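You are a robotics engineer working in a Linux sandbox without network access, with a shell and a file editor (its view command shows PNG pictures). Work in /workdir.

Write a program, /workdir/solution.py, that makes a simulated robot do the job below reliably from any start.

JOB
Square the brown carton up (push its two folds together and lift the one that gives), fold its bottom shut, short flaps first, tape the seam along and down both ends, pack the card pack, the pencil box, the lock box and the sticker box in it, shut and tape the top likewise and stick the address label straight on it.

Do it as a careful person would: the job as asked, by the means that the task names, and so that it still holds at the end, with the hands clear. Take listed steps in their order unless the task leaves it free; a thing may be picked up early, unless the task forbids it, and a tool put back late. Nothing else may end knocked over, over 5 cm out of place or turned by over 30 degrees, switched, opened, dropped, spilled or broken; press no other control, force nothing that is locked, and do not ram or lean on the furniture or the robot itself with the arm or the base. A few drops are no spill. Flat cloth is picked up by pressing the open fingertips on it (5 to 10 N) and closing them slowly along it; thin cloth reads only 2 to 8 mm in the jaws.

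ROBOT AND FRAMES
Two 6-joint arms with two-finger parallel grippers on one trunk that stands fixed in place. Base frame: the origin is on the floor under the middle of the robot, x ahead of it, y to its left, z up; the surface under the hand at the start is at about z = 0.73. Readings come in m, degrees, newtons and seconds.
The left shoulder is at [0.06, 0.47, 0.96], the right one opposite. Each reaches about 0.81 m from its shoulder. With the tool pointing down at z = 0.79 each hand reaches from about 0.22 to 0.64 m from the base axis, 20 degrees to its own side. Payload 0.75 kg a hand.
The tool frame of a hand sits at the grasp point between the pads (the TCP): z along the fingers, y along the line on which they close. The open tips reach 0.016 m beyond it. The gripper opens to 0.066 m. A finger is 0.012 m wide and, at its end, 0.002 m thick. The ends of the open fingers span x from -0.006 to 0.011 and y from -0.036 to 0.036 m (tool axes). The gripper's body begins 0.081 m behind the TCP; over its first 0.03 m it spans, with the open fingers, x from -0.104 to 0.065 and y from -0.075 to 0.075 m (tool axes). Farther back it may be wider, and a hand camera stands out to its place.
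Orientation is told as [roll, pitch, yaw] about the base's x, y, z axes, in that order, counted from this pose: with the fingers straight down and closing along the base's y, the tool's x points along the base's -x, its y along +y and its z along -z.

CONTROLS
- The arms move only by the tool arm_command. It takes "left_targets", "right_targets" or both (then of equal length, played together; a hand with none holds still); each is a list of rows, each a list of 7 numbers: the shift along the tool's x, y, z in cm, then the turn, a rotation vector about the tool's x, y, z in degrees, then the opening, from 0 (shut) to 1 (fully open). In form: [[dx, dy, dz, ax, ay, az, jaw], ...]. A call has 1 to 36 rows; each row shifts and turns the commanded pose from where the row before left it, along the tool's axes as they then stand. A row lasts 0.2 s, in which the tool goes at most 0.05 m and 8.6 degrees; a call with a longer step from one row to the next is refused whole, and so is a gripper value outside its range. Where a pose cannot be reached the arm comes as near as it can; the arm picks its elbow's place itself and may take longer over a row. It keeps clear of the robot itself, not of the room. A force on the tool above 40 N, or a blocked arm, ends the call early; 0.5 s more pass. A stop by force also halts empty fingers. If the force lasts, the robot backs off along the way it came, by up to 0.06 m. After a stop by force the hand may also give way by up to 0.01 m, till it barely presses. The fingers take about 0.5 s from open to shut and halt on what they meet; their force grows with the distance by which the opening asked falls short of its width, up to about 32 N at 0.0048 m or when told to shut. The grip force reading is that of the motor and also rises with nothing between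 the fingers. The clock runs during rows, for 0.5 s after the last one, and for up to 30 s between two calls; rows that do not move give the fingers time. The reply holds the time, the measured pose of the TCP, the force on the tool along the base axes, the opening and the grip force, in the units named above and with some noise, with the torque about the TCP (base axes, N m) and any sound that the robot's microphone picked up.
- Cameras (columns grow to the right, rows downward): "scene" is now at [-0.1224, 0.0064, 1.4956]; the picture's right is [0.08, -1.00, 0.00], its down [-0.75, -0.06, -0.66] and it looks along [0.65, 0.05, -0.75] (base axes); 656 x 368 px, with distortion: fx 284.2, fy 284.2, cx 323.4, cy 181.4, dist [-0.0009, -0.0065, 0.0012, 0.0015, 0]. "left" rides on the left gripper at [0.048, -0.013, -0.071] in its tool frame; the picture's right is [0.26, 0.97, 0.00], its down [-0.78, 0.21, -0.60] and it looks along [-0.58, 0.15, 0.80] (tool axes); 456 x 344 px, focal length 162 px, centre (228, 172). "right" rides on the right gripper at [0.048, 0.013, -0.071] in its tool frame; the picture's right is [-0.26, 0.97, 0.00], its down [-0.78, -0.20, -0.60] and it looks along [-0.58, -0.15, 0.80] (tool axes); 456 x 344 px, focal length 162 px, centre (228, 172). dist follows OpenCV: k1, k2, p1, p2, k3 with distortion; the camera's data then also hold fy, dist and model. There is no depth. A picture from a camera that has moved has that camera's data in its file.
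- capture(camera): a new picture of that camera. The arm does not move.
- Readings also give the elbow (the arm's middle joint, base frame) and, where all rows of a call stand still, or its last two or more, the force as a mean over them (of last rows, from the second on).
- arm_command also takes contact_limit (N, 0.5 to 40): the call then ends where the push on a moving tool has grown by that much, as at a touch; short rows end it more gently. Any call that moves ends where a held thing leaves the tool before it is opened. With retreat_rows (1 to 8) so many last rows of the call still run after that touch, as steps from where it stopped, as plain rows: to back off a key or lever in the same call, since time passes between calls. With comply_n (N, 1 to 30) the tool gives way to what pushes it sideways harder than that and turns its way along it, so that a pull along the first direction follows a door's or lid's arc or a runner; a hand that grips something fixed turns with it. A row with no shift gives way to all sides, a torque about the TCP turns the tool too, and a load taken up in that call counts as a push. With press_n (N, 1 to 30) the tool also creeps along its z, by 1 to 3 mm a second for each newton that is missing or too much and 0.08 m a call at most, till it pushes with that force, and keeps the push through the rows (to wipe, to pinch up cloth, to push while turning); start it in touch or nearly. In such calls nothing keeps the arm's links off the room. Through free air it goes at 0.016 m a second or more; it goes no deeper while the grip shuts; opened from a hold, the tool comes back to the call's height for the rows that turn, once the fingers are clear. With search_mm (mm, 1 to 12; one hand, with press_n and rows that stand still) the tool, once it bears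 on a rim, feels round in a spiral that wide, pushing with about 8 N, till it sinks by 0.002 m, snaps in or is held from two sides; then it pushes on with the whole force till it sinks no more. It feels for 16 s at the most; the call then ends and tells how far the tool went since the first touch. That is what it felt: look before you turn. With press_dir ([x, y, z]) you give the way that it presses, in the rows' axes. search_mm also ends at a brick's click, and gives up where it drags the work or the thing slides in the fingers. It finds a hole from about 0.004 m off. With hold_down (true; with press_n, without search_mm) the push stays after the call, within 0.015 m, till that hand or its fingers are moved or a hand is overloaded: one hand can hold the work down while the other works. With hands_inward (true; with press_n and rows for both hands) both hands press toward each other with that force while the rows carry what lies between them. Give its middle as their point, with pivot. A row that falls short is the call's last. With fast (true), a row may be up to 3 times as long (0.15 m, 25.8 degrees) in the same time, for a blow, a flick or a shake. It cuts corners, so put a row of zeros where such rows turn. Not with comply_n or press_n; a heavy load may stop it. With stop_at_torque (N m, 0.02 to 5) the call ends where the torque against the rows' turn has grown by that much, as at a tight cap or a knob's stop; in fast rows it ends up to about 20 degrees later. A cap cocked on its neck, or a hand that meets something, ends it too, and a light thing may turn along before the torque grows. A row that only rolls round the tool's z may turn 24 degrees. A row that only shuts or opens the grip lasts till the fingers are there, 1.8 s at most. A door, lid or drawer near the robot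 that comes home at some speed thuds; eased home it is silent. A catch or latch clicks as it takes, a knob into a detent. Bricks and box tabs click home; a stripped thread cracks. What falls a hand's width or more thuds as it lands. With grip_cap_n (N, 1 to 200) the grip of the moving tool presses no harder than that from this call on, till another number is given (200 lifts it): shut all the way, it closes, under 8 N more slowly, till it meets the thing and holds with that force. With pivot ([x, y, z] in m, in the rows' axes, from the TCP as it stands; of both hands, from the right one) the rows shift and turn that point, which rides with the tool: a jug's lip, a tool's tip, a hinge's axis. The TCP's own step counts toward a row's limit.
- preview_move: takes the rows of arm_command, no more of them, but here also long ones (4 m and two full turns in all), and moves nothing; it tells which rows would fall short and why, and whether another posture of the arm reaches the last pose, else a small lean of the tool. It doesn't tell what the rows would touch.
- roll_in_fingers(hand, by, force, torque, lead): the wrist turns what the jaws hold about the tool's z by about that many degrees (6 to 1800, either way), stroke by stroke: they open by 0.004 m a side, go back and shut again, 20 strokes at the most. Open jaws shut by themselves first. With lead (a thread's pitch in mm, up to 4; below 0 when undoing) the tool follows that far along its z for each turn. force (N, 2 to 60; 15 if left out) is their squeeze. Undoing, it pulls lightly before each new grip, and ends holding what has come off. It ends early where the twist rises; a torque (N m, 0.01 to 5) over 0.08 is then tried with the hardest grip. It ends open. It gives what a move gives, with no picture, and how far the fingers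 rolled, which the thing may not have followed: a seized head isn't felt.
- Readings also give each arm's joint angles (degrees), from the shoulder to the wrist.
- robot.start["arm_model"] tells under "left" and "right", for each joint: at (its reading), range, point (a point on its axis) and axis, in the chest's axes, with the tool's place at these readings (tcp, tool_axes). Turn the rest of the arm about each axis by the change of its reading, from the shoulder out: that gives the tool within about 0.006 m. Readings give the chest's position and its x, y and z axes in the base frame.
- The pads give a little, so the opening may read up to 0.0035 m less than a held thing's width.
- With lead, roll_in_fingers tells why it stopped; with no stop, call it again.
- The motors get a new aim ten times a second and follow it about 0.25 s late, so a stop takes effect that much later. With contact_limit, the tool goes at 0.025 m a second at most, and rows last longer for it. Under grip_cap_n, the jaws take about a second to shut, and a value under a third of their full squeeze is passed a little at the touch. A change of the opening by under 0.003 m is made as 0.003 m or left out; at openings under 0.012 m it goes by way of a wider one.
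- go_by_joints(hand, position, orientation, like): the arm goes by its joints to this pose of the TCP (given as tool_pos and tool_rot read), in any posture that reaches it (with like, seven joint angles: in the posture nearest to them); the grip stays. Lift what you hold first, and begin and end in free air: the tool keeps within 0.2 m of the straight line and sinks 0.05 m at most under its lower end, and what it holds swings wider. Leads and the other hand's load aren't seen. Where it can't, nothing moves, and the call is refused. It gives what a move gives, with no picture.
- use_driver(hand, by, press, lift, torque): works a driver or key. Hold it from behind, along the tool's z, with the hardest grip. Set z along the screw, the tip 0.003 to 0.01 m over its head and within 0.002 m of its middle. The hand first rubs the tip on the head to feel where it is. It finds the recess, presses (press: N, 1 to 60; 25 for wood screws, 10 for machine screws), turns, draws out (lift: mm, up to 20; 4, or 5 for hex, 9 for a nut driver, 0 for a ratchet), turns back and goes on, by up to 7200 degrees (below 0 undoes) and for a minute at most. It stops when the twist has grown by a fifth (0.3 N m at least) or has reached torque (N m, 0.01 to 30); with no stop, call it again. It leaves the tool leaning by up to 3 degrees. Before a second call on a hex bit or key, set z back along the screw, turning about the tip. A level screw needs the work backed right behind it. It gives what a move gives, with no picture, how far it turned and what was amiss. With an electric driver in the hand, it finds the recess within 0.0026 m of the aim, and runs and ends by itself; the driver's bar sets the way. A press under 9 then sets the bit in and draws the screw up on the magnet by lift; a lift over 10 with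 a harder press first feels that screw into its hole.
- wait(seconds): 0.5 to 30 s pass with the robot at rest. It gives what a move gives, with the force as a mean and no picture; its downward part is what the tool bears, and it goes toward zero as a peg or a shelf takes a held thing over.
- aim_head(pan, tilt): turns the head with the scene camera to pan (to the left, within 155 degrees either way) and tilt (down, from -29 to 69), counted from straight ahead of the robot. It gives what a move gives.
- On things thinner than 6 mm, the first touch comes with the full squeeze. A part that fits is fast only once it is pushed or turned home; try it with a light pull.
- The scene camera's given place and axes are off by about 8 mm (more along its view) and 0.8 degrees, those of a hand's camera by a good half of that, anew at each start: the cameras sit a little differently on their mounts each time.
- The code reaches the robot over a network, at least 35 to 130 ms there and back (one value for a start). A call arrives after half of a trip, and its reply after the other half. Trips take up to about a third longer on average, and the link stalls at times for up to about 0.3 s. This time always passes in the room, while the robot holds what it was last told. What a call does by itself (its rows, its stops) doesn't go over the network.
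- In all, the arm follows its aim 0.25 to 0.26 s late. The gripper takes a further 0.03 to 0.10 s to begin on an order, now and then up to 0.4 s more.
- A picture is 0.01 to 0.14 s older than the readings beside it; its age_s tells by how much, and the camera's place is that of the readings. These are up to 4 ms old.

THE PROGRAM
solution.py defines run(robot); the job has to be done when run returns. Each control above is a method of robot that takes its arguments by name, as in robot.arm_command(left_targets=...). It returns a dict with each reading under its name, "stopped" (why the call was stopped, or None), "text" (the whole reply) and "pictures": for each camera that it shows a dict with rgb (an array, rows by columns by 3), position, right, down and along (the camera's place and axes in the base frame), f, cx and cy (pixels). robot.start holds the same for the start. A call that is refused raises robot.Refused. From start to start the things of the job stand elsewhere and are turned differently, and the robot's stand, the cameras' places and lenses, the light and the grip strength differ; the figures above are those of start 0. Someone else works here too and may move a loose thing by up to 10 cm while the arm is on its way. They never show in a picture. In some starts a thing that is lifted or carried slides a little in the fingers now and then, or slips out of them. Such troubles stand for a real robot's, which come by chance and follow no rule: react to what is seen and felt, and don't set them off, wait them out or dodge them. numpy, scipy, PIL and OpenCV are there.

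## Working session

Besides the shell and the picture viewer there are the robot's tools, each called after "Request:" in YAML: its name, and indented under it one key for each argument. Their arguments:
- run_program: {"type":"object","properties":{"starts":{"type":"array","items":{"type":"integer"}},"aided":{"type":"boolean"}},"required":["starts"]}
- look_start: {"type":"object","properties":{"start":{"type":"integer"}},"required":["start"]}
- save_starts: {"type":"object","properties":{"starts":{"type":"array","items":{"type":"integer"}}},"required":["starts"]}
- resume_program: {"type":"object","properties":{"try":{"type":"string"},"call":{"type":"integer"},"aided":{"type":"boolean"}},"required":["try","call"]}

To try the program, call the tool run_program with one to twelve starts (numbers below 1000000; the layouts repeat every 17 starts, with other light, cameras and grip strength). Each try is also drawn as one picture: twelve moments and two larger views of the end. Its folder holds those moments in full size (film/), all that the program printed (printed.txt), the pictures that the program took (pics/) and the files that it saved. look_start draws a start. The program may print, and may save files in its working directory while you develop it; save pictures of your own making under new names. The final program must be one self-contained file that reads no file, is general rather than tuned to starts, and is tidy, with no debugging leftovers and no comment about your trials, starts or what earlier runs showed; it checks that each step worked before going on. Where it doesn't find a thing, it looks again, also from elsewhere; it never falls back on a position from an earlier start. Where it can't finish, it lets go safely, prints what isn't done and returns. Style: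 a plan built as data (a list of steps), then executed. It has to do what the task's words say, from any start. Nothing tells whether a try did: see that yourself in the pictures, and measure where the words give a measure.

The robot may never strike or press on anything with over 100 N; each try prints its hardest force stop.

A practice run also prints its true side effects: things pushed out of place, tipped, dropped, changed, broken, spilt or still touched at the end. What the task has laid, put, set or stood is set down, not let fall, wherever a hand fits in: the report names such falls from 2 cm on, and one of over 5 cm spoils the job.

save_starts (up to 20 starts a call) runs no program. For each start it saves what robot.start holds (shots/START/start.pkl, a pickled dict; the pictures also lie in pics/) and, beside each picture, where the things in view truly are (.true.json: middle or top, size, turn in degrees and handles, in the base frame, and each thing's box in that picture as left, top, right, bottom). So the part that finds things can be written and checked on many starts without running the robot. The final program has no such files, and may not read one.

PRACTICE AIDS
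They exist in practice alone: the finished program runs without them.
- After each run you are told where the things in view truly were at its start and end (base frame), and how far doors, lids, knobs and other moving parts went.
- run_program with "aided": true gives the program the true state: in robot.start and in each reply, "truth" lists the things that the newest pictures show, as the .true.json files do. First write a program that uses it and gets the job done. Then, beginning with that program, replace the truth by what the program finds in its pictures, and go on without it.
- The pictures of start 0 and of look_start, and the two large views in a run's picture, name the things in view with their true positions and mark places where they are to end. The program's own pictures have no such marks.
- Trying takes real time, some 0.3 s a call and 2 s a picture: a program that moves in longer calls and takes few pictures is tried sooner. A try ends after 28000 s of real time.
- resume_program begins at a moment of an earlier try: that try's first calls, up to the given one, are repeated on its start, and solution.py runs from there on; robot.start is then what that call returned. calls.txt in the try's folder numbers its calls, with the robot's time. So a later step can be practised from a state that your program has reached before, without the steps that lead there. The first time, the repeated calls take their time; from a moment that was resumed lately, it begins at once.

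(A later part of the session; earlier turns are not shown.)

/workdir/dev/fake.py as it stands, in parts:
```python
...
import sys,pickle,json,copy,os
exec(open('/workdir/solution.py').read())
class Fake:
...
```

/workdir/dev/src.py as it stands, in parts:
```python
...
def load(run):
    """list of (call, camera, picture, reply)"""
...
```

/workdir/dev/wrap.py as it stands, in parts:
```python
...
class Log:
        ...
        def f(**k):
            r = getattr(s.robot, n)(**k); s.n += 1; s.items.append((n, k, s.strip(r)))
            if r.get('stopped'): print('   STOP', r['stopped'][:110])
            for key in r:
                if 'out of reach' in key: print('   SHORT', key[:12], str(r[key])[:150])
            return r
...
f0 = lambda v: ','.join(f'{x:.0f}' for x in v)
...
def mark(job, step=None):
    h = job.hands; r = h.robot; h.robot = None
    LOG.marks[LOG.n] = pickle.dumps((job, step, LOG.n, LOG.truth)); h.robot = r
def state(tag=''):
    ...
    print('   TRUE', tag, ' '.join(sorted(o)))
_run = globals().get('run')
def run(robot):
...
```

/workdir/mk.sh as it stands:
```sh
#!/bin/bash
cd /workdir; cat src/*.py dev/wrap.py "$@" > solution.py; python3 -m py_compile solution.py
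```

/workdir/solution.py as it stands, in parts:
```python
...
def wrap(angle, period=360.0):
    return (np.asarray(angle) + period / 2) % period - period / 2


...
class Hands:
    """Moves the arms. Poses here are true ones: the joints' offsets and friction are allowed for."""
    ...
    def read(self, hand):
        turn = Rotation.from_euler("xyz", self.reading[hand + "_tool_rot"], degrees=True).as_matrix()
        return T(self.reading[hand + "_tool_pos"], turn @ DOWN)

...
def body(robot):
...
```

```bash
cd /workdir; for e in e33 e35 e36 e37 e38 e40 e41; do echo "# $e"; cat dev/$e.py; done; grep -n "def true_gun" -A12 dev/*.py | head -30
```

```text
# e33
def body(b):
    S=T([.387,-.043,.73],Rz(67)); top=.170
    g=lambda s,z,t,x=0:gunpose(S,s,z,t,x)@b.mem['H']
    s=-.115; z=top-.025
    for k in range(16):
        b.move('right',g(s,z,20,-.006),step=.005); M=(S[:3,:3].T@b.r['right_moment'])[0]; print('   M',M,s,z); gstate(b,S)
        s+=np.clip((1.1-M)*.02,-.005,.007)
        if M>.9: z-=.008
# e35
def body(b):
    S=T([.427,-.062,.73],Rz(71)); top=.170
    g=lambda s,z,t,x=0:gunpose(S,s,z,t,x)@b.mem['H']
    b.move('right',g(-.15,top-.03,25),g(-.16,top+.04,35),step=.012); gstate(b,S)
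    b.move('left',sh(b.cmd['left'],[0,.01,.05]),sh(b.cmd['left'],[-.05,.2,.08]))
    b.move('right',g(-.05,top+.08,50),g(0,top+.08,60,-.05),g(.08,.26,70,-.18)); 
    G=T([.416,-.476,.759],Rz(10)); H=T([-.05,-.02,0],Ry(-36)@R0@Rz(180))
    b.swing('right',sh(G@H,[0,0,.12]));
    b.move('right',sh(G@H,[0,0,.02]),step=.012); touch(b,'right',[0,0,-.03],limit=6); b.grip('right',1)
    b.move('right',sh(b.cmd['right'],[0.02,0,.15])); snap(b)
    look(b,'left',[.42,.2,.88],[.53,.16,.8]); snap(b,'left')
    look(b,'left',[.48,.29,.84],[.53,.16,.8],low=.77); snap(b,'left')
    print(b.fresh.get('address label'),b.fresh.get('label feeder'))
# e36
def body(b):
    S=T([.427,-.062,.73],Rz(71)); top=.170
    def lab(*c):
        snap(b,*c); print('   ',{k:v for k,v in b.fresh.get('address label',{}).items() if k!='name'},[n for n in b.fresh if 'label' in n])
    # fingers along +x, closing vertically, camera to the left
    G=lambda p,yaw=0:Rz(yaw)@Ry(p)@aim(X,-Z)
    t=b.truth['address label']; L=T(t['centre'],Rz(t['yaw']+90))
    P=lambda x,z=0:L@tip([x,0,z],G(20))
    b.swing('left',P(-.09,.04),jaw=.4); b.move('left',P(-.045,.003),step=.012); lab('left','scene')
    b.move('left',P(-.016,.003),step=.008); lab('left','scene'); b.grip('left',0); lab('left','scene')
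    b.move('left',P(-.03,.01),step=.004); lab('left','scene')
    b.move('left',P(-.06,.03),step=.005); lab('left','scene')
    b.move('left',P(-.12,.14),step=.02); lab('left','scene')
    print(b.r['text'])
# e37
def body(b):
    def lab(*c):
        snap(b,*c); print('   ',{k:v for k,v in b.fresh.get('address label',{}).items() if k not in('name','box','size')},b.fresh.get('label feeder',{}).get('centre'),b.r.get('heard'),b.r['left_moment'])
    G=lambda p,yaw=0:Rz(yaw)@Ry(p)@aim(X,Z)
    t=b.truth['address label']; L=T(t['centre'],Rz(t['yaw']+90))
    P=lambda x,z=0,p=12,y=-.026:L@tip([x,y,z],G(p))
    b.swing('left',P(-.09,.05,20,0),jaw=.3); b.move('left',P(-.045,.011),step=.012)
    b.move('left',P(-.017,.011),step=.008); lab('left'); b.grip('left',0,grip_cap_n=200); lab('left')
    for x,y,z,p in((-.014,-.026,.022,25),(-.008,-.024,.030,40),(0,-.020,.038,55),(.008,-.014,.046,65),(.016,-.008,.055,70),(.024,0,.065,70),(.03,0,.09,70)):
        b.move('left',P(x,z,p,y),step=.003,turn=4); lab('left')
    lab('scene')
# e38
def body(b):
    def lab(*c):
        snap(b,*c); print('   ',{k:v for k,v in b.fresh.get('address label',{}).items() if k not in('name','box','size')},b.r.get('heard'),b.r['left_moment'])
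    S=T([.457,-.09,.90],Rz(-23))
    G=lambda p,yaw=0:Rz(yaw)@Ry(p)@aim(X,Z)
    P=lambda x,y,z,p=29:S@tip([x,y,z],G(p))
    b.move('left',sh(b.cmd['left'],[-.05,0,.1])); b.swing('left',P(-.03,.015,.06)); lab('left','scene')
    b.move('left',P(-.03,.015,.025),step=.008); lab('left','scene')
    touch(b,'left',[0,0,-.035],limit=4); lab('left','scene')
    t=b.fresh['address label']; c=np.array(t['centre']); c[2]=.9
    Q=lambda d:T(c,S[:3,:3])@tip(d,Rz(100)@Ry(-25)@R0)
    b.swing('right',sh(Q([0,0,.1]),[0,-.12,0]),jaw=0); b.swing('right',Q([.015,0,.04])); b.move('right',Q([.015,0,.02]),step=.01); touch(b,'right',[0,0,-.035],limit=8); lab('left','scene')
    b.grip('left',.15); lab('left')
    b.move('left',b.cmd['left']@T([0,0,-.015]),step=.003); lab('left')
    b.move('left',b.cmd['left']@T([0,0,-.04]),step=.005); lab('left')
    b.move('right',sh(b.cmd['right'],[0,0,.05]),step=.01); lab('left','right','scene')
# e40
def body(b):
    b.pic('scene'); c=b.fresh['brown carton inside']; az=c['yaw']+180; print(c)
    D=T([*c['top'][:2],.73],Rz(az-33)); E=T([.385,-.04,.73],Rz(100)); F=T([.385,-.04,.73],Rz(95)); N=12
    def V(h,D,z,a,p,off=0,f=0):
        s=-SIDE[h]; R=aim(-s*X,Y*s); R=R if R[2,0]>0 else R@Rz(180)
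        M=D@T([0,0,z],Rx(-a))@T([s*.102,0,0],Rz(-12))@tip([s*off,0,0],Ry(-s*p)@R)
        return loaded(b,h,M,D[:3,:3]@[s*f,0,0],(0,0,.016))
    def both(f,**k):
        b.move2(f('left'),f('right'),**k); d=app(b.at('left'),[0,0,.016])-app(b.at('right'),[0,0,.016]); print('   apart',np.linalg.norm(d).round(3),d[2].round(3)); return np.linalg.norm(d)
    b.play({h:b.jpath(h,V(h,D,.24,0,25,.06)) for h in SIDE},{h:1 for h in SIDE},grip_cap_n=200); snap(b)
    both(lambda h:[V(h,D,.125,0,20,.045)],step=.02,tag='down')
    both(lambda h:[V(h,D,.124,0,20,.005)],step=.01,tag='in'); snap(b,'left','right','scene')
    d0=both(lambda h:[V(h,D,.124,0,20,0,N)],step=.008,tag='squeeze'); snap(b,'left','right','scene')
    d=both(lambda h:[V(h,mix(D,E,f*f),.124+.08*f,0,20*(1-f),0,N) for f in np.linspace(0,1,7)[1:]],step=.012,turn=5,tag='lift'); snap(b)
    if d<d0-.03: return
    for a0 in(0,60,120): d=both(lambda h:[V(h,E,.204,a,0,0,N) for a in np.arange(a0+6,a0+61,6)],turn=6.1,tag='roll'); snap(b)
    if d<d0-.03: return
    for f0 in(0,.5): both(lambda h:[V(h,mix(E,F,f),.204-.125*f,180,-25*f,0,N) for f in np.linspace(f0,f0+.5,5)[1:]],step=.012,turn=5,tag='lower'); snap(b)
    both(lambda h:[V(h,F,.044,180,-28,0,N)],step=.005,tag='down'); snap(b)
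    both(lambda h:[V(h,F,.046,180,-28,0.02)],step=.008,tag='free'); snap(b)
    both(lambda h:[sh(V(h,F,.05,180,-30,0.05),[0,0,.03]),sh(V(h,F,.05,180,-30,0.07),[0,0,.15])],step=.02,tag='off'); snap(b)
# e41
def body(b):
    rng=np.random.default_rng(1); c=flat_frame(b); mid=app(c,[0,-.075,0])
    def sample(h,q0):
        s=SIDE[h]
        for _ in range(20000):
            p=np.array([rng.uniform(.25,.55),(.1 if s<0 else -.17)-s*rng.uniform(0,.15),rng.uniform(.84,1.0)])
            tgt=(mid+[.42,.2,.73])/2+rng.normal(size=3)*[.03,.03,0] if s<0 else mid*.7+np.array([.42,.2,.73])*.3
            a=unit(tgt-p); r=unit(np.cross(Z,a)); C=np.array([r,np.cross(a,r),a]).T
            Ct=np.array([unit([-.26*s,.97,0]),unit([-.78,-.2*s,-.6]),unit([-.58,-.15*s,.8])]).T; u,_,v=np.linalg.svd(Ct); Ct=u@v
            R=C@Rz(rng.uniform(0,360))@Rx(rng.uniform(-30,-10))@Ct.T; M=T(p,R); q,m=ik(h,p,R)
            if m<8 or q[4]<15 or q[3]*1<-60: continue
            P=[T(*fk(h,q0+(q-q0)*f)) for f in np.linspace(0,1,20)]
            if np.abs(q-q0).max()>150: continue
            if all(app(N,np.vstack([HULL,[0,0,.02]]))[:,2].min()>.815 and plate(N)>.01 and (app(N,np.vstack([HULL,[0,0,.02]]))[:,1]+.035).__mul__(-s).min()>.01 and N[0,3]<.58 for N in P[3:]): return M,q
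        raise Exception('none')
    b.call('aim_head',pan=-8,tilt=52)
    b.play({'left':b.jpath('left',T([.35,.27,.98],R0)),'right':b.jpath('right',T([.35,-.3,.98],R0))}); b.pic('scene')
    for k in range(14):
        M={h:sample(h,b.q(h))[0] for h in SIDE}
        b.play({h:b.jpath(h,M[h]) for h in SIDE},check=False); b.pic('left'); b.pic('right')
        if k%4==0: b.pic('scene')
dev/mot.py:121:def true_gun(b,guess):
dev/mot.py-122-    from scipy.optimize import least_squares
dev/mot.py-123-    g=b.fresh['red tape gun']; d=np.subtract(g['handles'][0],g['centre'])
dev/mot.py-124-    def res(v):
dev/mot.py-125-        R=rotm(v)@guess
dev/mot.py-126-        return np.r_[(R@[-.0937,-.017,0]-d)*1000,wrap(np.degrees(np.arctan2(R[1,0],R[0,0]))-g['yaw'])*np.hypot(R[0,0],R[1,0])*2,(np.degrees(np.arccos(R[2,2]))-g['tilt'])*2,v*.01]
dev/mot.py-127-    r=least_squares(res,np.zeros(3)); return T(g['centre'],rotm(r.x)@guess)
dev/mot.py-128-def flat_frame(b):
dev/mot.py-129-    w=b.truth['brown carton left wall']; c=b.truth['brown carton inside']; R=Rz(c['yaw']+90)
dev/mot.py-130-    return T(np.array([*c['top'][:2],0.73])+R@[0.04,0,0],R)
dev/mot.py-131-def tip(p,R,off=(0,0,.016)): return T(np.asarray(p,float)-R@off,R)
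dev/mot.py-132-def snap(b,*cams):
dev/mot.py-133-    for c in cams or ['scene']: b.pic(c)
```

```bash
cd /workdir; cat > src/90_plan.py <<'E'
# ---------------------------------------------------------------- the plan

Step = namedtuple("Step", "name action back", defaults=(0,))  # after a trouble the work goes on from so many steps back
PLAN = [
    Step("look over the table", survey),
    Step("choose where to work", choose_spots),
    Step("make room", make_room),
    Step("bring the flat carton into reach", slide_flat),
    Step("square the carton up", square_up, 1),
    Step("stand it bottom up", stand_up),
    Step("fold the bottom's short flaps", fold_short_flaps),
    Step("fold the bottom's long flaps", fold_long_flaps, 1),
]
TRIES = 1


def carry_out(job, at=0):
    """Works through the plan; gives the steps that are not done."""
    troubles = [0] * len(PLAN)
    while at < len(PLAN):
        try:
            PLAN[at].action(job)
            at += 1
        except (Trouble, job.hands.robot.Refused) as trouble:
            print(f"Trouble in the step '{PLAN[at].name}': {trouble}")
            troubles[at] += 1
            if troubles[at] == TRIES:
                break
            at -= PLAN[at].back
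    return PLAN[at:]


def run(robot):
    undone = carry_out(Job(robot))
    print("Not done: " + "; ".join(step.name for step in undone) if undone else "The job is done.")
E
python3 - <<'E'
p='/workdir/dev/wrap.py'; s=open(p).read()
i=s.index("_run = globals()")
s=s[:i]+'''PROBE = set(); STOP = None; INIT = None
def probe(tag=''):
    LOG.capture(camera='scene'); state(tag)
_move = Hands.move
def move(s, *a, **k):
    _move(s, *a, **k)
    if sys._getframe(1).f_code.co_name in PROBE: probe()
Hands.move = move
class Halt(Exception): pass
def traced(k, step):
    def action(job):
        mark(job, k)
        if STOP and step.name.startswith(STOP): raise Halt()
        print(f'== {LOG.n} [{k}] {step.name}'); step.action(job)
        if k == 1: print('   chosen', {n: v.round(3).tolist() for n, v in job.chosen.items()})
        if job.carton: probe(); c = job.carton; print('   OWN at', f0(np.array(c.spot) * [1000, 1000, 1]), 'skew', round(c.skew), 'flaps', f0(c.flaps))
    return step._replace(action=action)
PLAN = [traced(k, step) for k, step in enumerate(PLAN)]
_run = run
def resumed(robot):
    job, step, LOG.n, LOG.truth = pickle.loads(base64.b64decode(INIT)); job.hands.robot = robot
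    if 'body' in globals(): body(job)
    else: carry_out(job, step)
def run(robot):
    global LOG
    LOG = Log(robot); out = sys.stdout; sys.stdout = open('log.txt', 'w', buffering=1)
    try: (resumed if INIT else _run)(LOG)
    except Halt: pass
    except Exception: traceback.print_exc(file=sys.stdout)
    finally:
        pickle.dump(LOG.items, open('log.pkl', 'wb')); pickle.dump(LOG.marks, open('marks.pkl', 'wb')); print('real', round(time.time() - LOG.t0)); sys.stdout.close(); sys.stdout = out
'''
open(p,'w').write(s)
E
cat > rs.sh <<'E'
#!/bin/bash
# rs.sh RUNGLOB CALL [python lines] : build solution.py with the job of that call
cd /workdir; echo "$3" > /tmp/opt.py; ./mk.sh /tmp/opt.py
python3 - <<PY
import pickle,base64,glob
d=glob.glob('runs/$1')[0]; m=pickle.load(open(d+'/marks.pkl','rb'))[$2]; print(d)
open('solution.py','a').write('\nINIT=%r\n'%base64.b64encode(m).decode())
PY
E
cat > go.sh <<'E'
#!/bin/bash
cd /workdir; echo "$1" > /tmp/opt.py; ./mk.sh /tmp/opt.py
E
cat > lg.sh <<'E'
#!/bin/bash
# lg.sh RUNGLOB [grep pattern]
for d in /workdir/runs/$1; do echo "--- $(basename $d)"; grep -E "${2:-.}" $d/log.txt | cut -c1-${3:-170}; done
E
chmod +x *.sh; ./go.sh "PROBE={'square_up','stand_up','swing_flaps','fold_short_flaps','fold_long_flaps','slide_flat'}"; ls runs | tail -3
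```

```text
073_start30
073_start31
073_start32
```

Request:
run_program:
  starts: [0,1,4,16]
  aided: true

```text
start 0: the program ran to its end; ended at 0 s after 0 calls; force stops 0; side effects: none; picture: runs/074_start0/film.png
truly, at the start (base frame, m): card pack middle [0.397, 0.423, 0.742], turned -14.0 degrees; brown carton inside top [0.407, 0.0, 0.808], turned -134.0 degrees; pencil box middle [0.278, 0.277, 0.739], turned 106.0 degrees; lock box middle [0.389, 0.323, 0.746], turned -43.0 degrees; sticker box middle [0.323, 0.151, 0.744], turned -155.0 degrees; address label middle [0.429, 0.184, 0.806], turned -79.0 degrees; brown carton front bottom flap middle [0.375, 0.031, 0.732], turned to 0.0 degrees (shut 90.0, open 0.0); brown carton left bottom flap middle [0.399, 0.05, 0.738], turned to 0.0 degrees (shut 90.0, open 0.0); brown carton back bottom flap middle [0.272, -0.078, 0.741], turned to 0.0 degrees (shut 90.0, open 0.0); brown carton left wall middle [0.457, -0.005, 0.738], turned to 2.0 degrees (shut 90.0, open 0.0); brown carton back wall middle [0.333, -0.136, 0.741], turned to 178.0 degrees (shut 90.0, open 0.0); brown carton left top flap middle [0.515, -0.06, 0.738], turned to 0.0 degrees (shut 90.0, open 0.0); brown carton front top flap middle [0.497, -0.085, 0.732], turned to 0.0 degrees (shut 90.0, open 0.0); brown carton back top flap middle [0.393, -0.193, 0.741], turned to 0.0 degrees (shut 90.0, open 0.0); label feeder middle [0.481, 0.194, 0.767], turned -79.0 degrees; carton leaflet middle [0.728, -0.15, 0.863], turned -93.0 degrees
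truly, at the end (base frame, m): card pack middle [0.397, 0.423, 0.742], turned -14.0 degrees; brown carton inside top [0.407, 0.0, 0.808], turned -134.0 degrees; pencil box middle [0.278, 0.277, 0.739], turned 106.0 degrees; lock box middle [0.389, 0.323, 0.746], turned -43.0 degrees; sticker box middle [0.323, 0.151, 0.744], turned -155.0 degrees; address label middle [0.429, 0.184, 0.806], turned -79.0 degrees; brown carton front bottom flap middle [0.375, 0.031, 0.732], turned to 0.0 degrees (shut 90.0, open 0.0); brown carton left bottom flap middle [0.399, 0.05, 0.738], turned to 0.0 degrees (shut 90.0, open 0.0); brown carton back bottom flap middle [0.272, -0.078, 0.741], turned to 0.0 degrees (shut 90.0, open 0.0); brown carton left wall middle [0.457, -0.005, 0.738], turned to 2.0 degrees (shut 90.0, open 0.0); brown carton back wall middle [0.333, -0.136, 0.741], turned to 178.0 degrees (shut 90.0, open 0.0); brown carton left top flap middle [0.515, -0.06, 0.738], turned to 0.0 degrees (shut 90.0, open 0.0); brown carton front top flap middle [0.497, -0.085, 0.732], turned to 0.0 degrees (shut 90.0, open 0.0); brown carton back top flap middle [0.393, -0.193, 0.741], turned to 0.0 degrees (shut 90.0, open 0.0); label feeder middle [0.481, 0.194, 0.767], turned -79.0 degrees; carton leaflet middle [0.728, -0.15, 0.863], turned -93.0 degrees
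truly, parts that move: brown carton front bottom flap turns from 90 (shut) to 0 (open) degrees: 0 at the start, 0 to 0 on the way, 0 at the end; brown carton left bottom flap turns from 90 (shut) to 0 (open) degrees: 0 at the start, 0 to 0 on the way, 0 at the end; brown carton back bottom flap turns from 90 (shut) to 0 (open) degrees: 0 at the start, 0 to 0 on the way, 0 at the end; brown carton left wall turns from 90 (shut) to 0 (open) degrees: 2 at the start, 2 to 2 on the way, 2 at the end; brown carton back wall turns from 90 (shut) to 0 (open) degrees: 178 at the start, 178 to 178 on the way, 178 at the end; brown carton left top flap turns from 90 (shut) to 0 (open) degrees: 0 at the start, 0 to 0 on the way, 0 at the end; brown carton front top flap turns from 90 (shut) to 0 (open) degrees: 0 at the start, 0 to 0 on the way, 0 at the end; brown carton back top flap turns from 90 (shut) to 0 (open) degrees: 0 at the start, 0 to 0 on the way, 0 at the end

start 1: the program ran to its end; ended at 0 s after 0 calls; force stops 0; side effects: none; picture: runs/074_start1/film.png
truly, at the start (base frame, m): card pack middle [0.416, 0.091, 0.742], turned 20.0 degrees; brown carton inside top [0.45, -0.191, 0.808], turned -76.0 degrees; pencil box middle [0.361, 0.19, 0.739], turned -179.0 degrees; lock box middle [0.307, 0.102, 0.746], turned -22.0 degrees; sticker box middle [0.537, 0.092, 0.744], turned 92.0 degrees; address label middle [0.607, 0.06, 0.806], turned -75.0 degrees; brown carton left bottom flap middle [0.404, -0.172, 0.738], turned to 0.0 degrees (shut 90.0, open 0.0); brown carton front bottom flap middle [0.407, -0.202, 0.732], turned to 0.0 degrees (shut 90.0, open 0.0); brown carton left wall middle [0.482, -0.153, 0.738], turned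 to 2.0 degrees (shut 90.0, open 0.0); brown carton back bottom flap middle [0.442, -0.348, 0.741], turned to 0.0 degrees (shut 90.0, open 0.0); brown carton back wall middle [0.524, -0.328, 0.741], turned to 178.0 degrees (shut 90.0, open 0.0); brown carton left top flap middle [0.559, -0.134, 0.738], turned to 0.0 degrees (shut 90.0, open 0.0); brown carton front top flap middle [0.57, -0.163, 0.732], turned to 0.0 degrees (shut 90.0, open 0.0); brown carton back top flap middle [0.605, -0.308, 0.741], turned to 0.0 degrees (shut 90.0, open 0.0)
truly, at the end (base frame, m): card pack middle [0.416, 0.091, 0.742], turned 20.0 degrees; brown carton inside top [0.45, -0.191, 0.808], turned -76.0 degrees; pencil box middle [0.361, 0.19, 0.739], turned -179.0 degrees; lock box middle [0.307, 0.102, 0.746], turned -22.0 degrees; sticker box middle [0.537, 0.092, 0.744], turned 92.0 degrees; address label middle [0.607, 0.06, 0.806], turned -75.0 degrees; brown carton left bottom flap middle [0.404, -0.172, 0.738], turned to 0.0 degrees (shut 90.0, open 0.0); brown carton front bottom flap middle [0.407, -0.202, 0.732], turned to 0.0 degrees (shut 90.0, open 0.0); brown carton left wall middle [0.482, -0.153, 0.738], turned to 2.0 degrees (shut 90.0, open 0.0); brown carton back bottom flap middle [0.442, -0.348, 0.741], turned to 0.0 degrees (shut 90.0, open 0.0); brown carton back wall middle [0.524, -0.328, 0.741], turned to 178.0 degrees (shut 90.0, open 0.0); brown carton left top flap middle [0.559, -0.134, 0.738], turned to 0.0 degrees (shut 90.0, open 0.0); brown carton front top flap middle [0.57, -0.163, 0.732], turned to 0.0 degrees (shut 90.0, open 0.0); brown carton back top flap middle [0.605, -0.308, 0.741], turned to 0.0 degrees (shut 90.0, open 0.0)
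truly, parts that move: brown carton left bottom flap turns from 90 (shut) to 0 (open) degrees: 0 at the start, 0 to 0 on the way, 0 at the end; brown carton front bottom flap turns from 90 (shut) to 0 (open) degrees: 0 at the start, 0 to 0 on the way, 0 at the end; brown carton left wall turns from 90 (shut) to 0 (open) degrees: 2 at the start, 2 to 2 on the way, 2 at the end; brown carton back bottom flap turns from 90 (shut) to 0 (open) degrees: 0 at the start, 0 to 0 on the way, 0 at the end; brown carton back wall turns from 90 (shut) to 0 (open) degrees: 178 at the start, 178 to 178 on the way, 178 at the end; brown carton left top flap turns from 90 (shut) to 0 (open) degrees: 0 at the start, 0 to 0 on the way, 0 at the end; brown carton front top flap turns from 90 (shut) to 0 (open) degrees: 0 at the start, 0 to 0 on the way, 0 at the end; brown carton back top flap turns from 90 (shut) to 0 (open) degrees: 0 at the start, 0 to 0 on the way, 0 at the end

start 4: the program ran to its end; ended at 0 s after 0 calls; force stops 0; side effects: none; picture: runs/074_start4/film.png
truly, at the start (base frame, m): card pack middle [0.268, 0.144, 0.742], turned -98.0 degrees; brown carton inside top [0.347, -0.125, 0.808], turned -90.0 degrees; pencil box middle [0.395, 0.068, 0.739], turned -7.0 degrees; lock box middle [0.321, 0.248, 0.746], turned 62.0 degrees; sticker box middle [0.466, 0.265, 0.744], turned -93.0 degrees; address label middle [0.53, 0.11, 0.806], turned -90.0 degrees; brown carton left bottom flap middle [0.307, -0.095, 0.738], turned to 0.0 degrees (shut 90.0, open 0.0); brown carton left wall middle [0.387, -0.095, 0.738], turned to 2.0 degrees (shut 90.0, open 0.0); brown carton front bottom flap middle [0.303, -0.125, 0.732], turned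 to 0.0 degrees (shut 90.0, open 0.0); brown carton left top flap middle [0.467, -0.095, 0.738], turned to 0.0 degrees (shut 90.0, open 0.0); brown carton front top flap middle [0.471, -0.125, 0.732], turned to 0.0 degrees (shut 90.0, open 0.0); brown carton back bottom flap middle [0.303, -0.275, 0.741], turned to 0.0 degrees (shut 90.0, open 0.0); brown carton back wall middle [0.387, -0.275, 0.741], turned to 178.0 degrees (shut 90.0, open 0.0); brown carton back top flap middle [0.471, -0.275, 0.741], turned to 0.0 degrees (shut 90.0, open 0.0); label feeder middle [0.583, 0.11, 0.767], turned -90.0 degrees
truly, at the end (base frame, m): card pack middle [0.268, 0.144, 0.742], turned -98.0 degrees; brown carton inside top [0.347, -0.125, 0.808], turned -90.0 degrees; pencil box middle [0.395, 0.068, 0.739], turned -7.0 degrees; lock box middle [0.321, 0.248, 0.746], turned 62.0 degrees; sticker box middle [0.466, 0.265, 0.744], turned -93.0 degrees; address label middle [0.53, 0.11, 0.806], turned -90.0 degrees; brown carton left bottom flap middle [0.307, -0.095, 0.738], turned to 0.0 degrees (shut 90.0, open 0.0); brown carton left wall middle [0.387, -0.095, 0.738], turned to 2.0 degrees (shut 90.0, open 0.0); brown carton front bottom flap middle [0.303, -0.125, 0.732], turned to 0.0 degrees (shut 90.0, open 0.0); brown carton left top flap middle [0.467, -0.095, 0.738], turned to 0.0 degrees (shut 90.0, open 0.0); brown carton front top flap middle [0.471, -0.125, 0.732], turned to 0.0 degrees (shut 90.0, open 0.0); brown carton back bottom flap middle [0.303, -0.275, 0.741], turned to 0.0 degrees (shut 90.0, open 0.0); brown carton back wall middle [0.387, -0.275, 0.741], turned to 178.0 degrees (shut 90.0, open 0.0); brown carton back top flap middle [0.471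, -0.275, 0.741], turned to 0.0 degrees (shut 90.0, open 0.0); label feeder middle [0.583, 0.11, 0.767], turned -90.0 degrees
truly, parts that move: brown carton left bottom flap turns from 90 (shut) to 0 (open) degrees: 0 at the start, 0 to 0 on the way, 0 at the end; brown carton left wall turns from 90 (shut) to 0 (open) degrees: 2 at the start, 2 to 2 on the way, 2 at the end; brown carton front bottom flap turns from 90 (shut) to 0 (open) degrees: 0 at the start, 0 to 0 on the way, 0 at the end; brown carton left top flap turns from 90 (shut) to 0 (open) degrees: 0 at the start, 0 to 0 on the way, 0 at the end; brown carton front top flap turns from 90 (shut) to 0 (open) degrees: 0 at the start, 0 to 0 on the way, 0 at the end; brown carton back bottom flap turns from 90 (shut) to 0 (open) degrees: 0 at the start, 0 to 0 on the way, 0 at the end; brown carton back wall turns from 90 (shut) to 0 (open) degrees: 178 at the start, 178 to 178 on the way, 178 at the end; brown carton back top flap turns from 90 (shut) to 0 (open) degrees: 0 at the start, 0 to 0 on the way, 0 at the end

start 16: the program ran to its end; ended at 0 s after 0 calls; force stops 0; side effects: none; picture: runs/074_start16/film.png
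truly, at the start (base frame, m): brown carton middle [0.415, -0.104, 0.732], turned -102.0 degrees; card pack middle [0.267, 0.075, 0.742], turned -86.0 degrees; brown carton inside top [0.376, -0.096, 0.808], turned -102.0 degrees; pencil box middle [0.305, 0.257, 0.739], turned 88.0 degrees; lock box middle [0.425, 0.158, 0.746], turned 114.0 degrees; sticker box middle [0.502, 0.262, 0.744], turned -9.0 degrees; address label middle [0.546, 0.105, 0.806], turned -104.0 degrees; brown carton left wall middle [0.421, -0.075, 0.738], turned to 2.0 degrees (shut 90.0, open 0.0); brown carton left bottom flap middle [0.342, -0.059, 0.738], turned to 0.0 degrees (shut 90.0, open 0.0); brown carton front bottom flap middle [0.333, -0.087, 0.732], turned to 0.0 degrees (shut 90.0, open 0.0); brown carton left top flap middle [0.499, -0.091, 0.738], turned to 0.0 degrees (shut 90.0, open 0.0); brown carton front top flap middle [0.497, -0.121, 0.732], turned to 0.0 degrees (shut 90.0, open 0.0); brown carton back wall middle [0.385, -0.251, 0.741], turned to 178.0 degrees (shut 90.0, open 0.0); brown carton back bottom flap middle [0.303, -0.234, 0.741], turned to 0.0 degrees (shut 90.0, open 0.0); brown carton back top flap middle [0.467, -0.268, 0.741], turned to 0.0 degrees (shut 90.0, open 0.0); label feeder middle [0.598, 0.093, 0.767], turned -104.0 degrees
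truly, at the end (base frame, m): brown carton middle [0.415, -0.104, 0.732], turned -102.0 degrees; card pack middle [0.267, 0.075, 0.742], turned -86.0 degrees; brown carton inside top [0.376, -0.096, 0.808], turned -102.0 degrees; pencil box middle [0.305, 0.257, 0.739], turned 88.0 degrees; lock box middle [0.425, 0.158, 0.746], turned 114.0 degrees; sticker box middle [0.502, 0.262, 0.744], turned -9.0 degrees; address label middle [0.546, 0.105, 0.806], turned -104.0 degrees; brown carton left wall middle [0.421, -0.075, 0.738], turned to 2.0 degrees (shut 90.0, open 0.0); brown carton left bottom flap middle [0.342, -0.059, 0.738], turned to 0.0 degrees (shut 90.0, open 0.0); brown carton front bottom flap middle [0.333, -0.087, 0.732], turned to 0.0 degrees (shut 90.0, open 0.0); brown carton left top flap middle [0.499, -0.091, 0.738], turned to 0.0 degrees (shut 90.0, open 0.0); brown carton front top flap middle [0.497, -0.121, 0.732], turned to 0.0 degrees (shut 90.0, open 0.0); brown carton back wall middle [0.385, -0.251, 0.741], turned to 178.0 degrees (shut 90.0, open 0.0); brown carton back bottom flap middle [0.303, -0.234, 0.741], turned to 0.0 degrees (shut 90.0, open 0.0); brown carton back top flap middle [0.467, -0.268, 0.741], turned to 0.0 degrees (shut 90.0, open 0.0); label feeder middle [0.598, 0.093, 0.767], turned -104.0 degrees
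truly, parts that move: brown carton left wall turns from 90 (shut) to 0 (open) degrees: 2 at the start, 2 to 2 on the way, 2 at the end; brown carton left bottom flap turns from 90 (shut) to 0 (open) degrees: 0 at the start, 0 to 0 on the way, 0 at the end; brown carton front bottom flap turns from 90 (shut) to 0 (open) degrees: 0 at the start, 0 to 0 on the way, 0 at the end; brown carton left top flap turns from 90 (shut) to 0 (open) degrees: 0 at the start, 0 to 0 on the way, 0 at the end; brown carton front top flap turns from 90 (shut) to 0 (open) degrees: 0 at the start, 0 to 0 on the way, 0 at the end; brown carton back wall turns from 90 (shut) to 0 (open) degrees: 178 at the start, 178 to 178 on the way, 178 at the end; brown carton back bottom flap turns from 90 (shut) to 0 (open) degrees: 0 at the start, 0 to 0 on the way, 0 at the end; brown carton back top flap turns from 90 (shut) to 0 (open) degrees: 0 at the start, 0 to 0 on the way, 0 at the end
```

```bash
cd /workdir; cat runs/074_start0/log.txt
```

```text
Traceback (most recent call last):
  File "solution.py", line 1609, in carry_out
    PLAN[at].action(job)
    ~~~~~~~~~~~~~~~^^^^^
  File "solution.py", line 1677, in action
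    mark(job, k)
    ~~~~^^^^^^^^
  File "solution.py", line 1654, in mark
    LOG.marks[LOG.n] = pickle.dumps((job, step, LOG.n, LOG.truth)); h.robot = r
                       ~~~~~~~~~~~~^^^^^^^^^^^^^^^^^^^^^^^^^^^^^^^
_pickle.PicklingError: Can't pickle <class '<run_path>.Job'>: import of module '<run_path>' failed

During handling of the above exception, another exception occurred:

Traceback (most recent call last):
  File "solution.py", line 1692, in run
    try: (resumed if INIT else _run)(LOG)
         ~~~~~~~~~~~~~~~~~~~~~~~~~~~^^^^^
  File "solution.py", line 1621, in run
    undone = carry_out(Job(robot))
  File "solution.py", line 1611, in carry_out
    except (Trouble, job.hands.robot.Refused) as trouble:
                     ^^^^^^^^^^^^^^^^^^^^^^^
AttributeError: 'NoneType' object has no attribute 'Refused'
real 0
```

```bash
cd /workdir; python3 - <<'E'
p='/workdir/dev/wrap.py'; s=open(p).read()
s=s.replace("""    LOG.marks[LOG.n] = pickle.dumps((job, step, LOG.n, LOG.truth)); h.robot = r
""","""    f = io.BytesIO(); Pick(f).dump((job, step, LOG.n, LOG.truth)); LOG.marks[LOG.n] = f.getvalue(); h.robot = r
import io
class Pick(pickle.Pickler):
    def persistent_id(s, o): return o.__name__ if isinstance(o, type) and globals().get(o.__name__) is o else None
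class Unpick(pickle.Unpickler):
    def persistent_load(s, n): return globals()[n]
""").replace("pickle.loads(base64.b64decode(INIT))","Unpick(io.BytesIO(base64.b64decode(INIT))).load()")
open(p,'w').write(s)
p='/workdir/dev/fake.py'; s=open(p).read()
s=s.replace("exec(open('/workdir/solution.py').read())","import runpy; globals().update({k:v for k,v in runpy.run_path('/workdir/solution.py').items() if not k.startswith('__')})")
open(p,'w').write(s)
E
./go.sh "PROBE={'square_up','stand_up','swing_flaps','fold_short_flaps','fold_long_flaps','slide_flat'}"; time python3 dev/fake.py 4; cat /tmp/fake/log.txt | tail -30 | cut -c1-200
```

```text
#1166 1182s take:settle l 414,65,791 e 5,3,0 F -1,0,1 g 63.9 | 
#1167 1184s take:move l 414,65,751 e 5,3,0 F -1,0,1 g 63.9 | 
#1168 1184s take:settle l 406,58,751 e -3,-4,0 F -1,0,1 g 63.9 | 
#1169 1185s take:settle l 414,65,751 e 5,3,0 F -1,0,1 g 63.9 | 
#1170 1187s take:grip l 414,65,751 e 5,3,0 F -1,0,1 g 0.0 | 
#1171 1188s take:grip l 414,65,751 e 5,3,0 F -1,0,1 g 63.9 | 
#1172 1189s take:move l 418,59,816 e 9,-3,15 F -1,0,1 g 63.9 | 
#1173 1190s take:travel l 417,57,836 e 8,-5,20 F -1,0,1 g 63.9 | 
#1176 1190s take:travel l 413,62,796 e 4,0,5 F -1,0,1 g 63.9 | 
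#1177 1191s take:settle l 406,59,791 e -3,-3,0 F -1,0,1 g 63.9 | 
#1178 1192s take:settle l 414,65,791 e 5,3,0 F -1,0,1 g 63.9 | 
#1179 1193s take:move l 414,65,751 e 5,3,0 F -1,0,1 g 63.9 | 
#1180 1194s take:settle l 406,58,751 e -3,-4,0 F -1,0,1 g 63.9 | 
#1181 1194s take:settle l 414,65,751 e 5,3,0 F -1,0,1 g 63.9 | 
#1182 1196s take:grip l 414,65,751 e 5,3,0 F -1,0,1 g 0.0 | 
#1183 1197s take:grip l 414,65,751 e 5,3,0 F -1,0,1 g 63.9 | 
#1184 1199s take:move l 418,59,816 e 9,-3,15 F -1,0,1 g 63.9 | 
#1185 1199s take:travel l 417,57,836 e 8,-5,20 F -1,0,1 g 63.9 | 
#1188 1200s take:travel l 413,62,796 e 4,0,5 F -1,0,1 g 63.9 | 
#1189 1201s take:settle l 406,59,791 e -3,-3,0 F -1,0,1 g 63.9 | 
#1190 1201s take:settle l 414,65,791 e 5,3,0 F -1,0,1 g 63.9 | 
#1191 1203s take:move l 414,65,751 e 5,3,0 F -1,0,1 g 63.9 | 
#1192 1203s take:settle l 406,58,751 e -3,-4,0 F -1,0,1 g 63.9 | 
#1193 1204s take:settle l 414,65,751 e 5,3,0 F -1,0,1 g 63.9 | 
#1194 1206s take:grip l 414,65,751 e 5,3,0 F -1,0,1 g 0.0 | 
#1195 1207s take:grip l 414,65,751 e 5,3,0 F -1,0,1 g 63.9 | 
#1196 1208s take:move l 418,59,816 e 9,-3,15 F -1,0,1 g 63.9 | 
Trouble in the step 'make room': the small boxes could not be moved out of the way
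Not done: make room; bring the flat carton into reach; square the carton up; stand it bottom up; fold the bottom's short flaps; fold the bottom's long flaps
real 300
real	5m0.144s
user	5m2.680s
sys	0m0.355s
```

Request:
run_program:
  starts: [0,1,4,16]
  aided: true

```text
start 0: the program ran to its end; ended at 101 s after 57 calls; force stops 0; side effects: none; picture: runs/075_start0/film.png
truly, at the start (base frame, m): card pack middle [0.397, 0.423, 0.742], turned -14.0 degrees; brown carton inside top [0.407, 0.0, 0.808], turned -134.0 degrees; pencil box middle [0.278, 0.277, 0.739], turned 106.0 degrees; lock box middle [0.389, 0.323, 0.746], turned -43.0 degrees; sticker box middle [0.323, 0.151, 0.744], turned -155.0 degrees; address label middle [0.429, 0.184, 0.806], turned -79.0 degrees; brown carton front bottom flap middle [0.375, 0.031, 0.732], turned to 0.0 degrees (shut 90.0, open 0.0); brown carton left bottom flap middle [0.399, 0.05, 0.738], turned to 0.0 degrees (shut 90.0, open 0.0); brown carton back bottom flap middle [0.272, -0.078, 0.741], turned to 0.0 degrees (shut 90.0, open 0.0); brown carton left wall middle [0.457, -0.005, 0.738], turned to 2.0 degrees (shut 90.0, open 0.0); brown carton back wall middle [0.333, -0.136, 0.741], turned to 178.0 degrees (shut 90.0, open 0.0); brown carton left top flap middle [0.515, -0.06, 0.738], turned to 0.0 degrees (shut 90.0, open 0.0); brown carton front top flap middle [0.497, -0.085, 0.732], turned to 0.0 degrees (shut 90.0, open 0.0); brown carton back top flap middle [0.393, -0.193, 0.741], turned to 0.0 degrees (shut 90.0, open 0.0); label feeder middle [0.481, 0.194, 0.767], turned -79.0 degrees; carton leaflet middle [0.728, -0.15, 0.863], turned -93.0 degrees
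truly, at the end (base frame, m): card pack middle [0.397, 0.423, 0.742], turned -14.0 degrees; brown carton inside top [0.367, -0.069, 0.808], turned -122.0 degrees; pencil box middle [0.278, 0.277, 0.739], turned 106.0 degrees; lock box middle [0.389, 0.323, 0.746], turned -43.0 degrees; sticker box middle [0.323, 0.151, 0.744], turned -155.0 degrees; address label middle [0.429, 0.184, 0.806], turned -79.0 degrees; brown carton back wall middle [0.321, -0.217, 0.741], turned to 178.0 degrees (shut 90.0, open 0.0); brown carton back top flap middle [0.392, -0.262, 0.741], turned to 0.0 degrees (shut 90.0, open 0.0); brown carton back bottom flap middle [0.25, -0.173, 0.741], turned to 0.0 degrees (shut 90.0, open 0.0); brown carton front top flap middle [0.472, -0.135, 0.732], turned to 0.0 degrees (shut 90.0, open 0.0); brown carton front bottom flap middle [0.33, -0.046, 0.732], turned to 0.0 degrees (shut 90.0, open 0.0); brown carton left wall middle [0.417, -0.065, 0.738], turned to 2.0 degrees (shut 90.0, open 0.0); brown carton left top flap middle [0.485, -0.107, 0.738], turned to 0.0 degrees (shut 90.0, open 0.0); brown carton left bottom flap middle [0.349, -0.022, 0.738], turned to 0.0 degrees (shut 90.0, open 0.0); red tape gun middle [0.426, -0.47, 0.759], turned 3.0 degrees; label feeder middle [0.481, 0.194, 0.767], turned -79.0 degrees
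truly, parts that move: brown carton front bottom flap turns from 90 (shut) to 0 (open) degrees: 0 at the start, 0 to 0 on the way, 0 at the end; brown carton left bottom flap turns from 90 (shut) to 0 (open) degrees: 0 at the start, 0 to 0 on the way, 0 at the end; brown carton back bottom flap turns from 90 (shut) to 0 (open) degrees: 0 at the start, 0 to 0 on the way, 0 at the end; brown carton left wall turns from 90 (shut) to 0 (open) degrees: 2 at the start, 2 to 2 on the way, 2 at the end; brown carton back wall turns from 90 (shut) to 0 (open) degrees: 178 at the start, 178 to 178 on the way, 178 at the end; brown carton left top flap turns from 90 (shut) to 0 (open) degrees: 0 at the start, 0 to 0 on the way, 0 at the end; brown carton front top flap turns from 90 (shut) to 0 (open) degrees: 0 at the start, 0 to 0 on the way, 0 at the end; brown carton back top flap turns from 90 (shut) to 0 (open) degrees: 0 at the start, 0 to 0 on the way, 0 at the end

start 1: the program ran to its end; ended at 107 s after 56 calls; force stops 0; side effects: none; picture: runs/075_start1/film.png
truly, at the start (base frame, m): card pack middle [0.416, 0.091, 0.742], turned 20.0 degrees; brown carton inside top [0.45, -0.191, 0.808], turned -76.0 degrees; pencil box middle [0.361, 0.19, 0.739], turned -179.0 degrees; lock box middle [0.307, 0.102, 0.746], turned -22.0 degrees; sticker box middle [0.537, 0.092, 0.744], turned 92.0 degrees; address label middle [0.607, 0.06, 0.806], turned -75.0 degrees; brown carton left bottom flap middle [0.404, -0.172, 0.738], turned to 0.0 degrees (shut 90.0, open 0.0); brown carton front bottom flap middle [0.407, -0.202, 0.732], turned to 0.0 degrees (shut 90.0, open 0.0); brown carton left wall middle [0.482, -0.153, 0.738],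 turned to 2.0 degrees (shut 90.0, open 0.0); brown carton back bottom flap middle [0.442, -0.348, 0.741], turned to 0.0 degrees (shut 90.0, open 0.0); brown carton back wall middle [0.524, -0.328, 0.741], turned to 178.0 degrees (shut 90.0, open 0.0); brown carton left top flap middle [0.559, -0.134, 0.738], turned to 0.0 degrees (shut 90.0, open 0.0); brown carton front top flap middle [0.57, -0.163, 0.732], turned to 0.0 degrees (shut 90.0, open 0.0); brown carton back top flap middle [0.605, -0.308, 0.741], turned to 0.0 degrees (shut 90.0, open 0.0)
truly, at the end (base frame, m): brown carton middle [0.489, -0.182, 0.732], turned -76.0 degrees; card pack middle [0.328, 0.278, 0.742], turned 0.0 degrees; brown carton inside top [0.45, -0.191, 0.808], turned -76.0 degrees; pencil box middle [0.361, 0.19, 0.739], turned -179.0 degrees; lock box middle [0.334, 0.139, 0.746], turned 7.0 degrees; sticker box middle [0.537, 0.092, 0.744], turned 92.0 degrees; address label middle [0.607, 0.06, 0.806], turned -75.0 degrees; brown carton back bottom flap middle [0.442, -0.348, 0.741], turned to 0.0 degrees (shut 90.0, open 0.0); brown carton back wall middle [0.524, -0.328, 0.741], turned to 178.0 degrees (shut 90.0, open 0.0); brown carton front bottom flap middle [0.407, -0.202, 0.732], turned to 0.0 degrees (shut 90.0, open 0.0); brown carton left bottom flap middle [0.404, -0.172, 0.738], turned to 0.0 degrees (shut 90.0, open 0.0); brown carton left wall middle [0.482, -0.153, 0.738], turned to 2.0 degrees (shut 90.0, open 0.0); brown carton back top flap middle [0.605, -0.308, 0.741], turned to 0.0 degrees (shut 90.0, open 0.0); brown carton front top flap middle [0.57, -0.163, 0.732], turned to 0.0 degrees (shut 90.0, open 0.0); brown carton left top flap middle [0.559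, -0.134, 0.738], turned to 0.0 degrees (shut 90.0, open 0.0); carton leaflet middle [0.809, -0.33, 0.863], turned -96.0 degrees
truly, parts that move: brown carton left bottom flap turns from 90 (shut) to 0 (open) degrees: 0 at the start, 0 to 0 on the way, 0 at the end; brown carton front bottom flap turns from 90 (shut) to 0 (open) degrees: 0 at the start, 0 to 0 on the way, 0 at the end; brown carton left wall turns from 90 (shut) to 0 (open) degrees: 2 at the start, 2 to 2 on the way, 2 at the end; brown carton back bottom flap turns from 90 (shut) to 0 (open) degrees: 0 at the start, 0 to 0 on the way, 0 at the end; brown carton back wall turns from 90 (shut) to 0 (open) degrees: 178 at the start, 178 to 178 on the way, 178 at the end; brown carton left top flap turns from 90 (shut) to 0 (open) degrees: 0 at the start, 0 to 0 on the way, 0 at the end; brown carton front top flap turns from 90 (shut) to 0 (open) degrees: 0 at the start, 0 to 0 on the way, 0 at the end; brown carton back top flap turns from 90 (shut) to 0 (open) degrees: 0 at the start, 0 to 0 on the way, 0 at the end

start 4: the program ran to its end; ended at 151 s after 87 calls; force stops 0; side effects: none; picture: runs/075_start4/film.png
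truly, at the start (base frame, m): card pack middle [0.268, 0.144, 0.742], turned -98.0 degrees; brown carton inside top [0.347, -0.125, 0.808], turned -90.0 degrees; pencil box middle [0.395, 0.068, 0.739], turned -7.0 degrees; lock box middle [0.321, 0.248, 0.746], turned 62.0 degrees; sticker box middle [0.466, 0.265, 0.744], turned -93.0 degrees; address label middle [0.53, 0.11, 0.806], turned -90.0 degrees; brown carton left bottom flap middle [0.307, -0.095, 0.738], turned to 0.0 degrees (shut 90.0, open 0.0); brown carton left wall middle [0.387, -0.095, 0.738], turned to 2.0 degrees (shut 90.0, open 0.0); brown carton front bottom flap middle [0.303, -0.125, 0.732], turned to 0.0 degrees (shut 90.0, open 0.0); brown carton left top flap middle [0.467, -0.095, 0.738], turned to 0.0 degrees (shut 90.0, open 0.0); brown carton front top flap middle [0.471, -0.125, 0.732], turned to 0.0 degrees (shut 90.0, open 0.0); brown carton back bottom flap middle [0.303, -0.275, 0.741], turned to 0.0 degrees (shut 90.0, open 0.0); brown carton back wall middle [0.387, -0.275, 0.741], turned to 178.0 degrees (shut 90.0, open 0.0); brown carton back top flap middle [0.471, -0.275, 0.741], turned to 0.0 degrees (shut 90.0, open 0.0); label feeder middle [0.583, 0.11, 0.767], turned -90.0 degrees
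truly, at the end (base frame, m): card pack middle [0.302, 0.352, 0.742], turned -180.0 degrees; brown carton inside top [0.35, -0.123, 0.809], turned -90.0 degrees; pencil box middle [0.442, 0.365, 0.739], turned 180.0 degrees; lock box middle [0.321, 0.248, 0.746], turned 62.0 degrees; sticker box middle [0.466, 0.265, 0.744], turned -93.0 degrees; address label middle [0.53, 0.11, 0.806], turned -90.0 degrees; brown carton back wall middle [0.388, -0.273, 0.741], turned to 178.0 degrees (shut 90.0, open 0.0); brown carton back top flap middle [0.472, -0.273, 0.741], turned to 0.0 degrees (shut 90.0, open 0.0); brown carton back bottom flap middle [0.304, -0.272, 0.741], turned to 0.0 degrees (shut 90.0, open 0.0); brown carton front top flap middle [0.473, -0.123, 0.732], turned to -0.0 degrees (shut 90.0, open 0.0); brown carton front bottom flap middle [0.305, -0.122, 0.732], turned to -0.0 degrees (shut 90.0, open 0.0); brown carton left wall middle [0.39, -0.093, 0.738], turned to 2.0 degrees (shut 90.0, open 0.0); brown carton left top flap middle [0.469, -0.093, 0.738], turned to 0.0 degrees (shut 90.0, open 0.0); brown carton left bottom flap middle [0.31, -0.092, 0.738], turned to 0.0 degrees (shut 90.0, open 0.0); red tape gun middle [0.406, -0.526, 0.759], turned 10.0 degrees; label feeder middle [0.583, 0.11, 0.767], turned -90.0 degrees
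truly, parts that move: brown carton left bottom flap turns from 90 (shut) to 0 (open) degrees: 0 at the start, 0 to 0 on the way, 0 at the end; brown carton left wall turns from 90 (shut) to 0 (open) degrees: 2 at the start, 2 to 2 on the way, 2 at the end; brown carton front bottom flap turns from 90 (shut) to 0 (open) degrees: 0 at the start, 0 to 0 on the way, -0 at the end; brown carton left top flap turns from 90 (shut) to 0 (open) degrees: 0 at the start, 0 to 0 on the way, 0 at the end; brown carton front top flap turns from 90 (shut) to 0 (open) degrees: 0 at the start, 0 to 0 on the way, -0 at the end; brown carton back bottom flap turns from 90 (shut) to 0 (open) degrees: 0 at the start, 0 to 0 on the way, 0 at the end; brown carton back wall turns from 90 (shut) to 0 (open) degrees: 178 at the start, 178 to 178 on the way, 178 at the end; brown carton back top flap turns from 90 (shut) to 0 (open) degrees: 0 at the start, 0 to 0 on the way, 0 at the end

start 16: the program ran to its end; ended at 97 s after 52 calls; force stops 0; side effects: none; picture: runs/075_start16/film.png
truly, at the start (base frame, m): brown carton middle [0.415, -0.104, 0.732], turned -102.0 degrees; card pack middle [0.267, 0.075, 0.742], turned -86.0 degrees; brown carton inside top [0.376, -0.096, 0.808], turned -102.0 degrees; pencil box middle [0.305, 0.257, 0.739], turned 88.0 degrees; lock box middle [0.425, 0.158, 0.746], turned 114.0 degrees; sticker box middle [0.502, 0.262, 0.744], turned -9.0 degrees; address label middle [0.546, 0.105, 0.806], turned -104.0 degrees; brown carton left wall middle [0.421, -0.075, 0.738], turned to 2.0 degrees (shut 90.0, open 0.0); brown carton left bottom flap middle [0.342, -0.059, 0.738], turned to 0.0 degrees (shut 90.0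, open 0.0); brown carton front bottom flap middle [0.333, -0.087, 0.732], turned to 0.0 degrees (shut 90.0, open 0.0); brown carton left top flap middle [0.499, -0.091, 0.738], turned to 0.0 degrees (shut 90.0, open 0.0); brown carton front top flap middle [0.497, -0.121, 0.732], turned to 0.0 degrees (shut 90.0, open 0.0); brown carton back wall middle [0.385, -0.251, 0.741], turned to 178.0 degrees (shut 90.0, open 0.0); brown carton back bottom flap middle [0.303, -0.234, 0.741], turned to 0.0 degrees (shut 90.0, open 0.0); brown carton back top flap middle [0.467, -0.268, 0.741], turned to 0.0 degrees (shut 90.0, open 0.0); label feeder middle [0.598, 0.093, 0.767], turned -104.0 degrees
truly, at the end (base frame, m): card pack middle [0.269, 0.074, 0.742], turned -85.0 degrees; brown carton inside top [0.376, -0.096, 0.808], turned -102.0 degrees; pencil box middle [0.305, 0.257, 0.739], turned 88.0 degrees; lock box middle [0.378, 0.352, 0.746], turned -1.0 degrees; sticker box middle [0.502, 0.262, 0.744], turned -9.0 degrees; address label middle [0.546, 0.105, 0.806], turned -104.0 degrees; brown carton back top flap middle [0.467, -0.268, 0.741], turned to 0.0 degrees (shut 90.0, open 0.0); brown carton back wall middle [0.385, -0.251, 0.741], turned to 178.0 degrees (shut 90.0, open 0.0); brown carton front top flap middle [0.497, -0.121, 0.732], turned to 0.0 degrees (shut 90.0, open 0.0); brown carton back bottom flap middle [0.303, -0.234, 0.741], turned to 0.0 degrees (shut 90.0, open 0.0); brown carton left top flap middle [0.499, -0.091, 0.738], turned to 0.0 degrees (shut 90.0, open 0.0); brown carton left wall middle [0.421, -0.075, 0.738], turned to 2.0 degrees (shut 90.0, open 0.0); label feeder middle [0.598, 0.093, 0.767], turned -104.0 degrees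; brown carton front bottom flap middle [0.333, -0.087, 0.732], turned to 0.0 degrees (shut 90.0, open 0.0); red tape gun middle [0.453, -0.524, 0.759], turned -12.0 degrees; brown carton left bottom flap middle [0.342, -0.059, 0.738], turned to 0.0 degrees (shut 90.0, open 0.0)
truly, parts that move: brown carton left wall turns from 90 (shut) to 0 (open) degrees: 2 at the start, 2 to 2 on the way, 2 at the end; brown carton left bottom flap turns from 90 (shut) to 0 (open) degrees: 0 at the start, 0 to 0 on the way, 0 at the end; brown carton front bottom flap turns from 90 (shut) to 0 (open) degrees: 0 at the start, 0 to 0 on the way, 0 at the end; brown carton left top flap turns from 90 (shut) to 0 (open) degrees: 0 at the start, 0 to 0 on the way, 0 at the end; brown carton front top flap turns from 90 (shut) to 0 (open) degrees: 0 at the start, 0 to 0 on the way, 0 at the end; brown carton back wall turns from 90 (shut) to 0 (open) degrees: 178 at the start, 178 to 178 on the way, 178 at the end; brown carton back bottom flap turns from 90 (shut) to 0 (open) degrees: 0 at the start, 0 to 0 on the way, 0 at the end; brown carton back top flap turns from 90 (shut) to 0 (open) degrees: 0 at the start, 0 to 0 on the way, 0 at the end
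```

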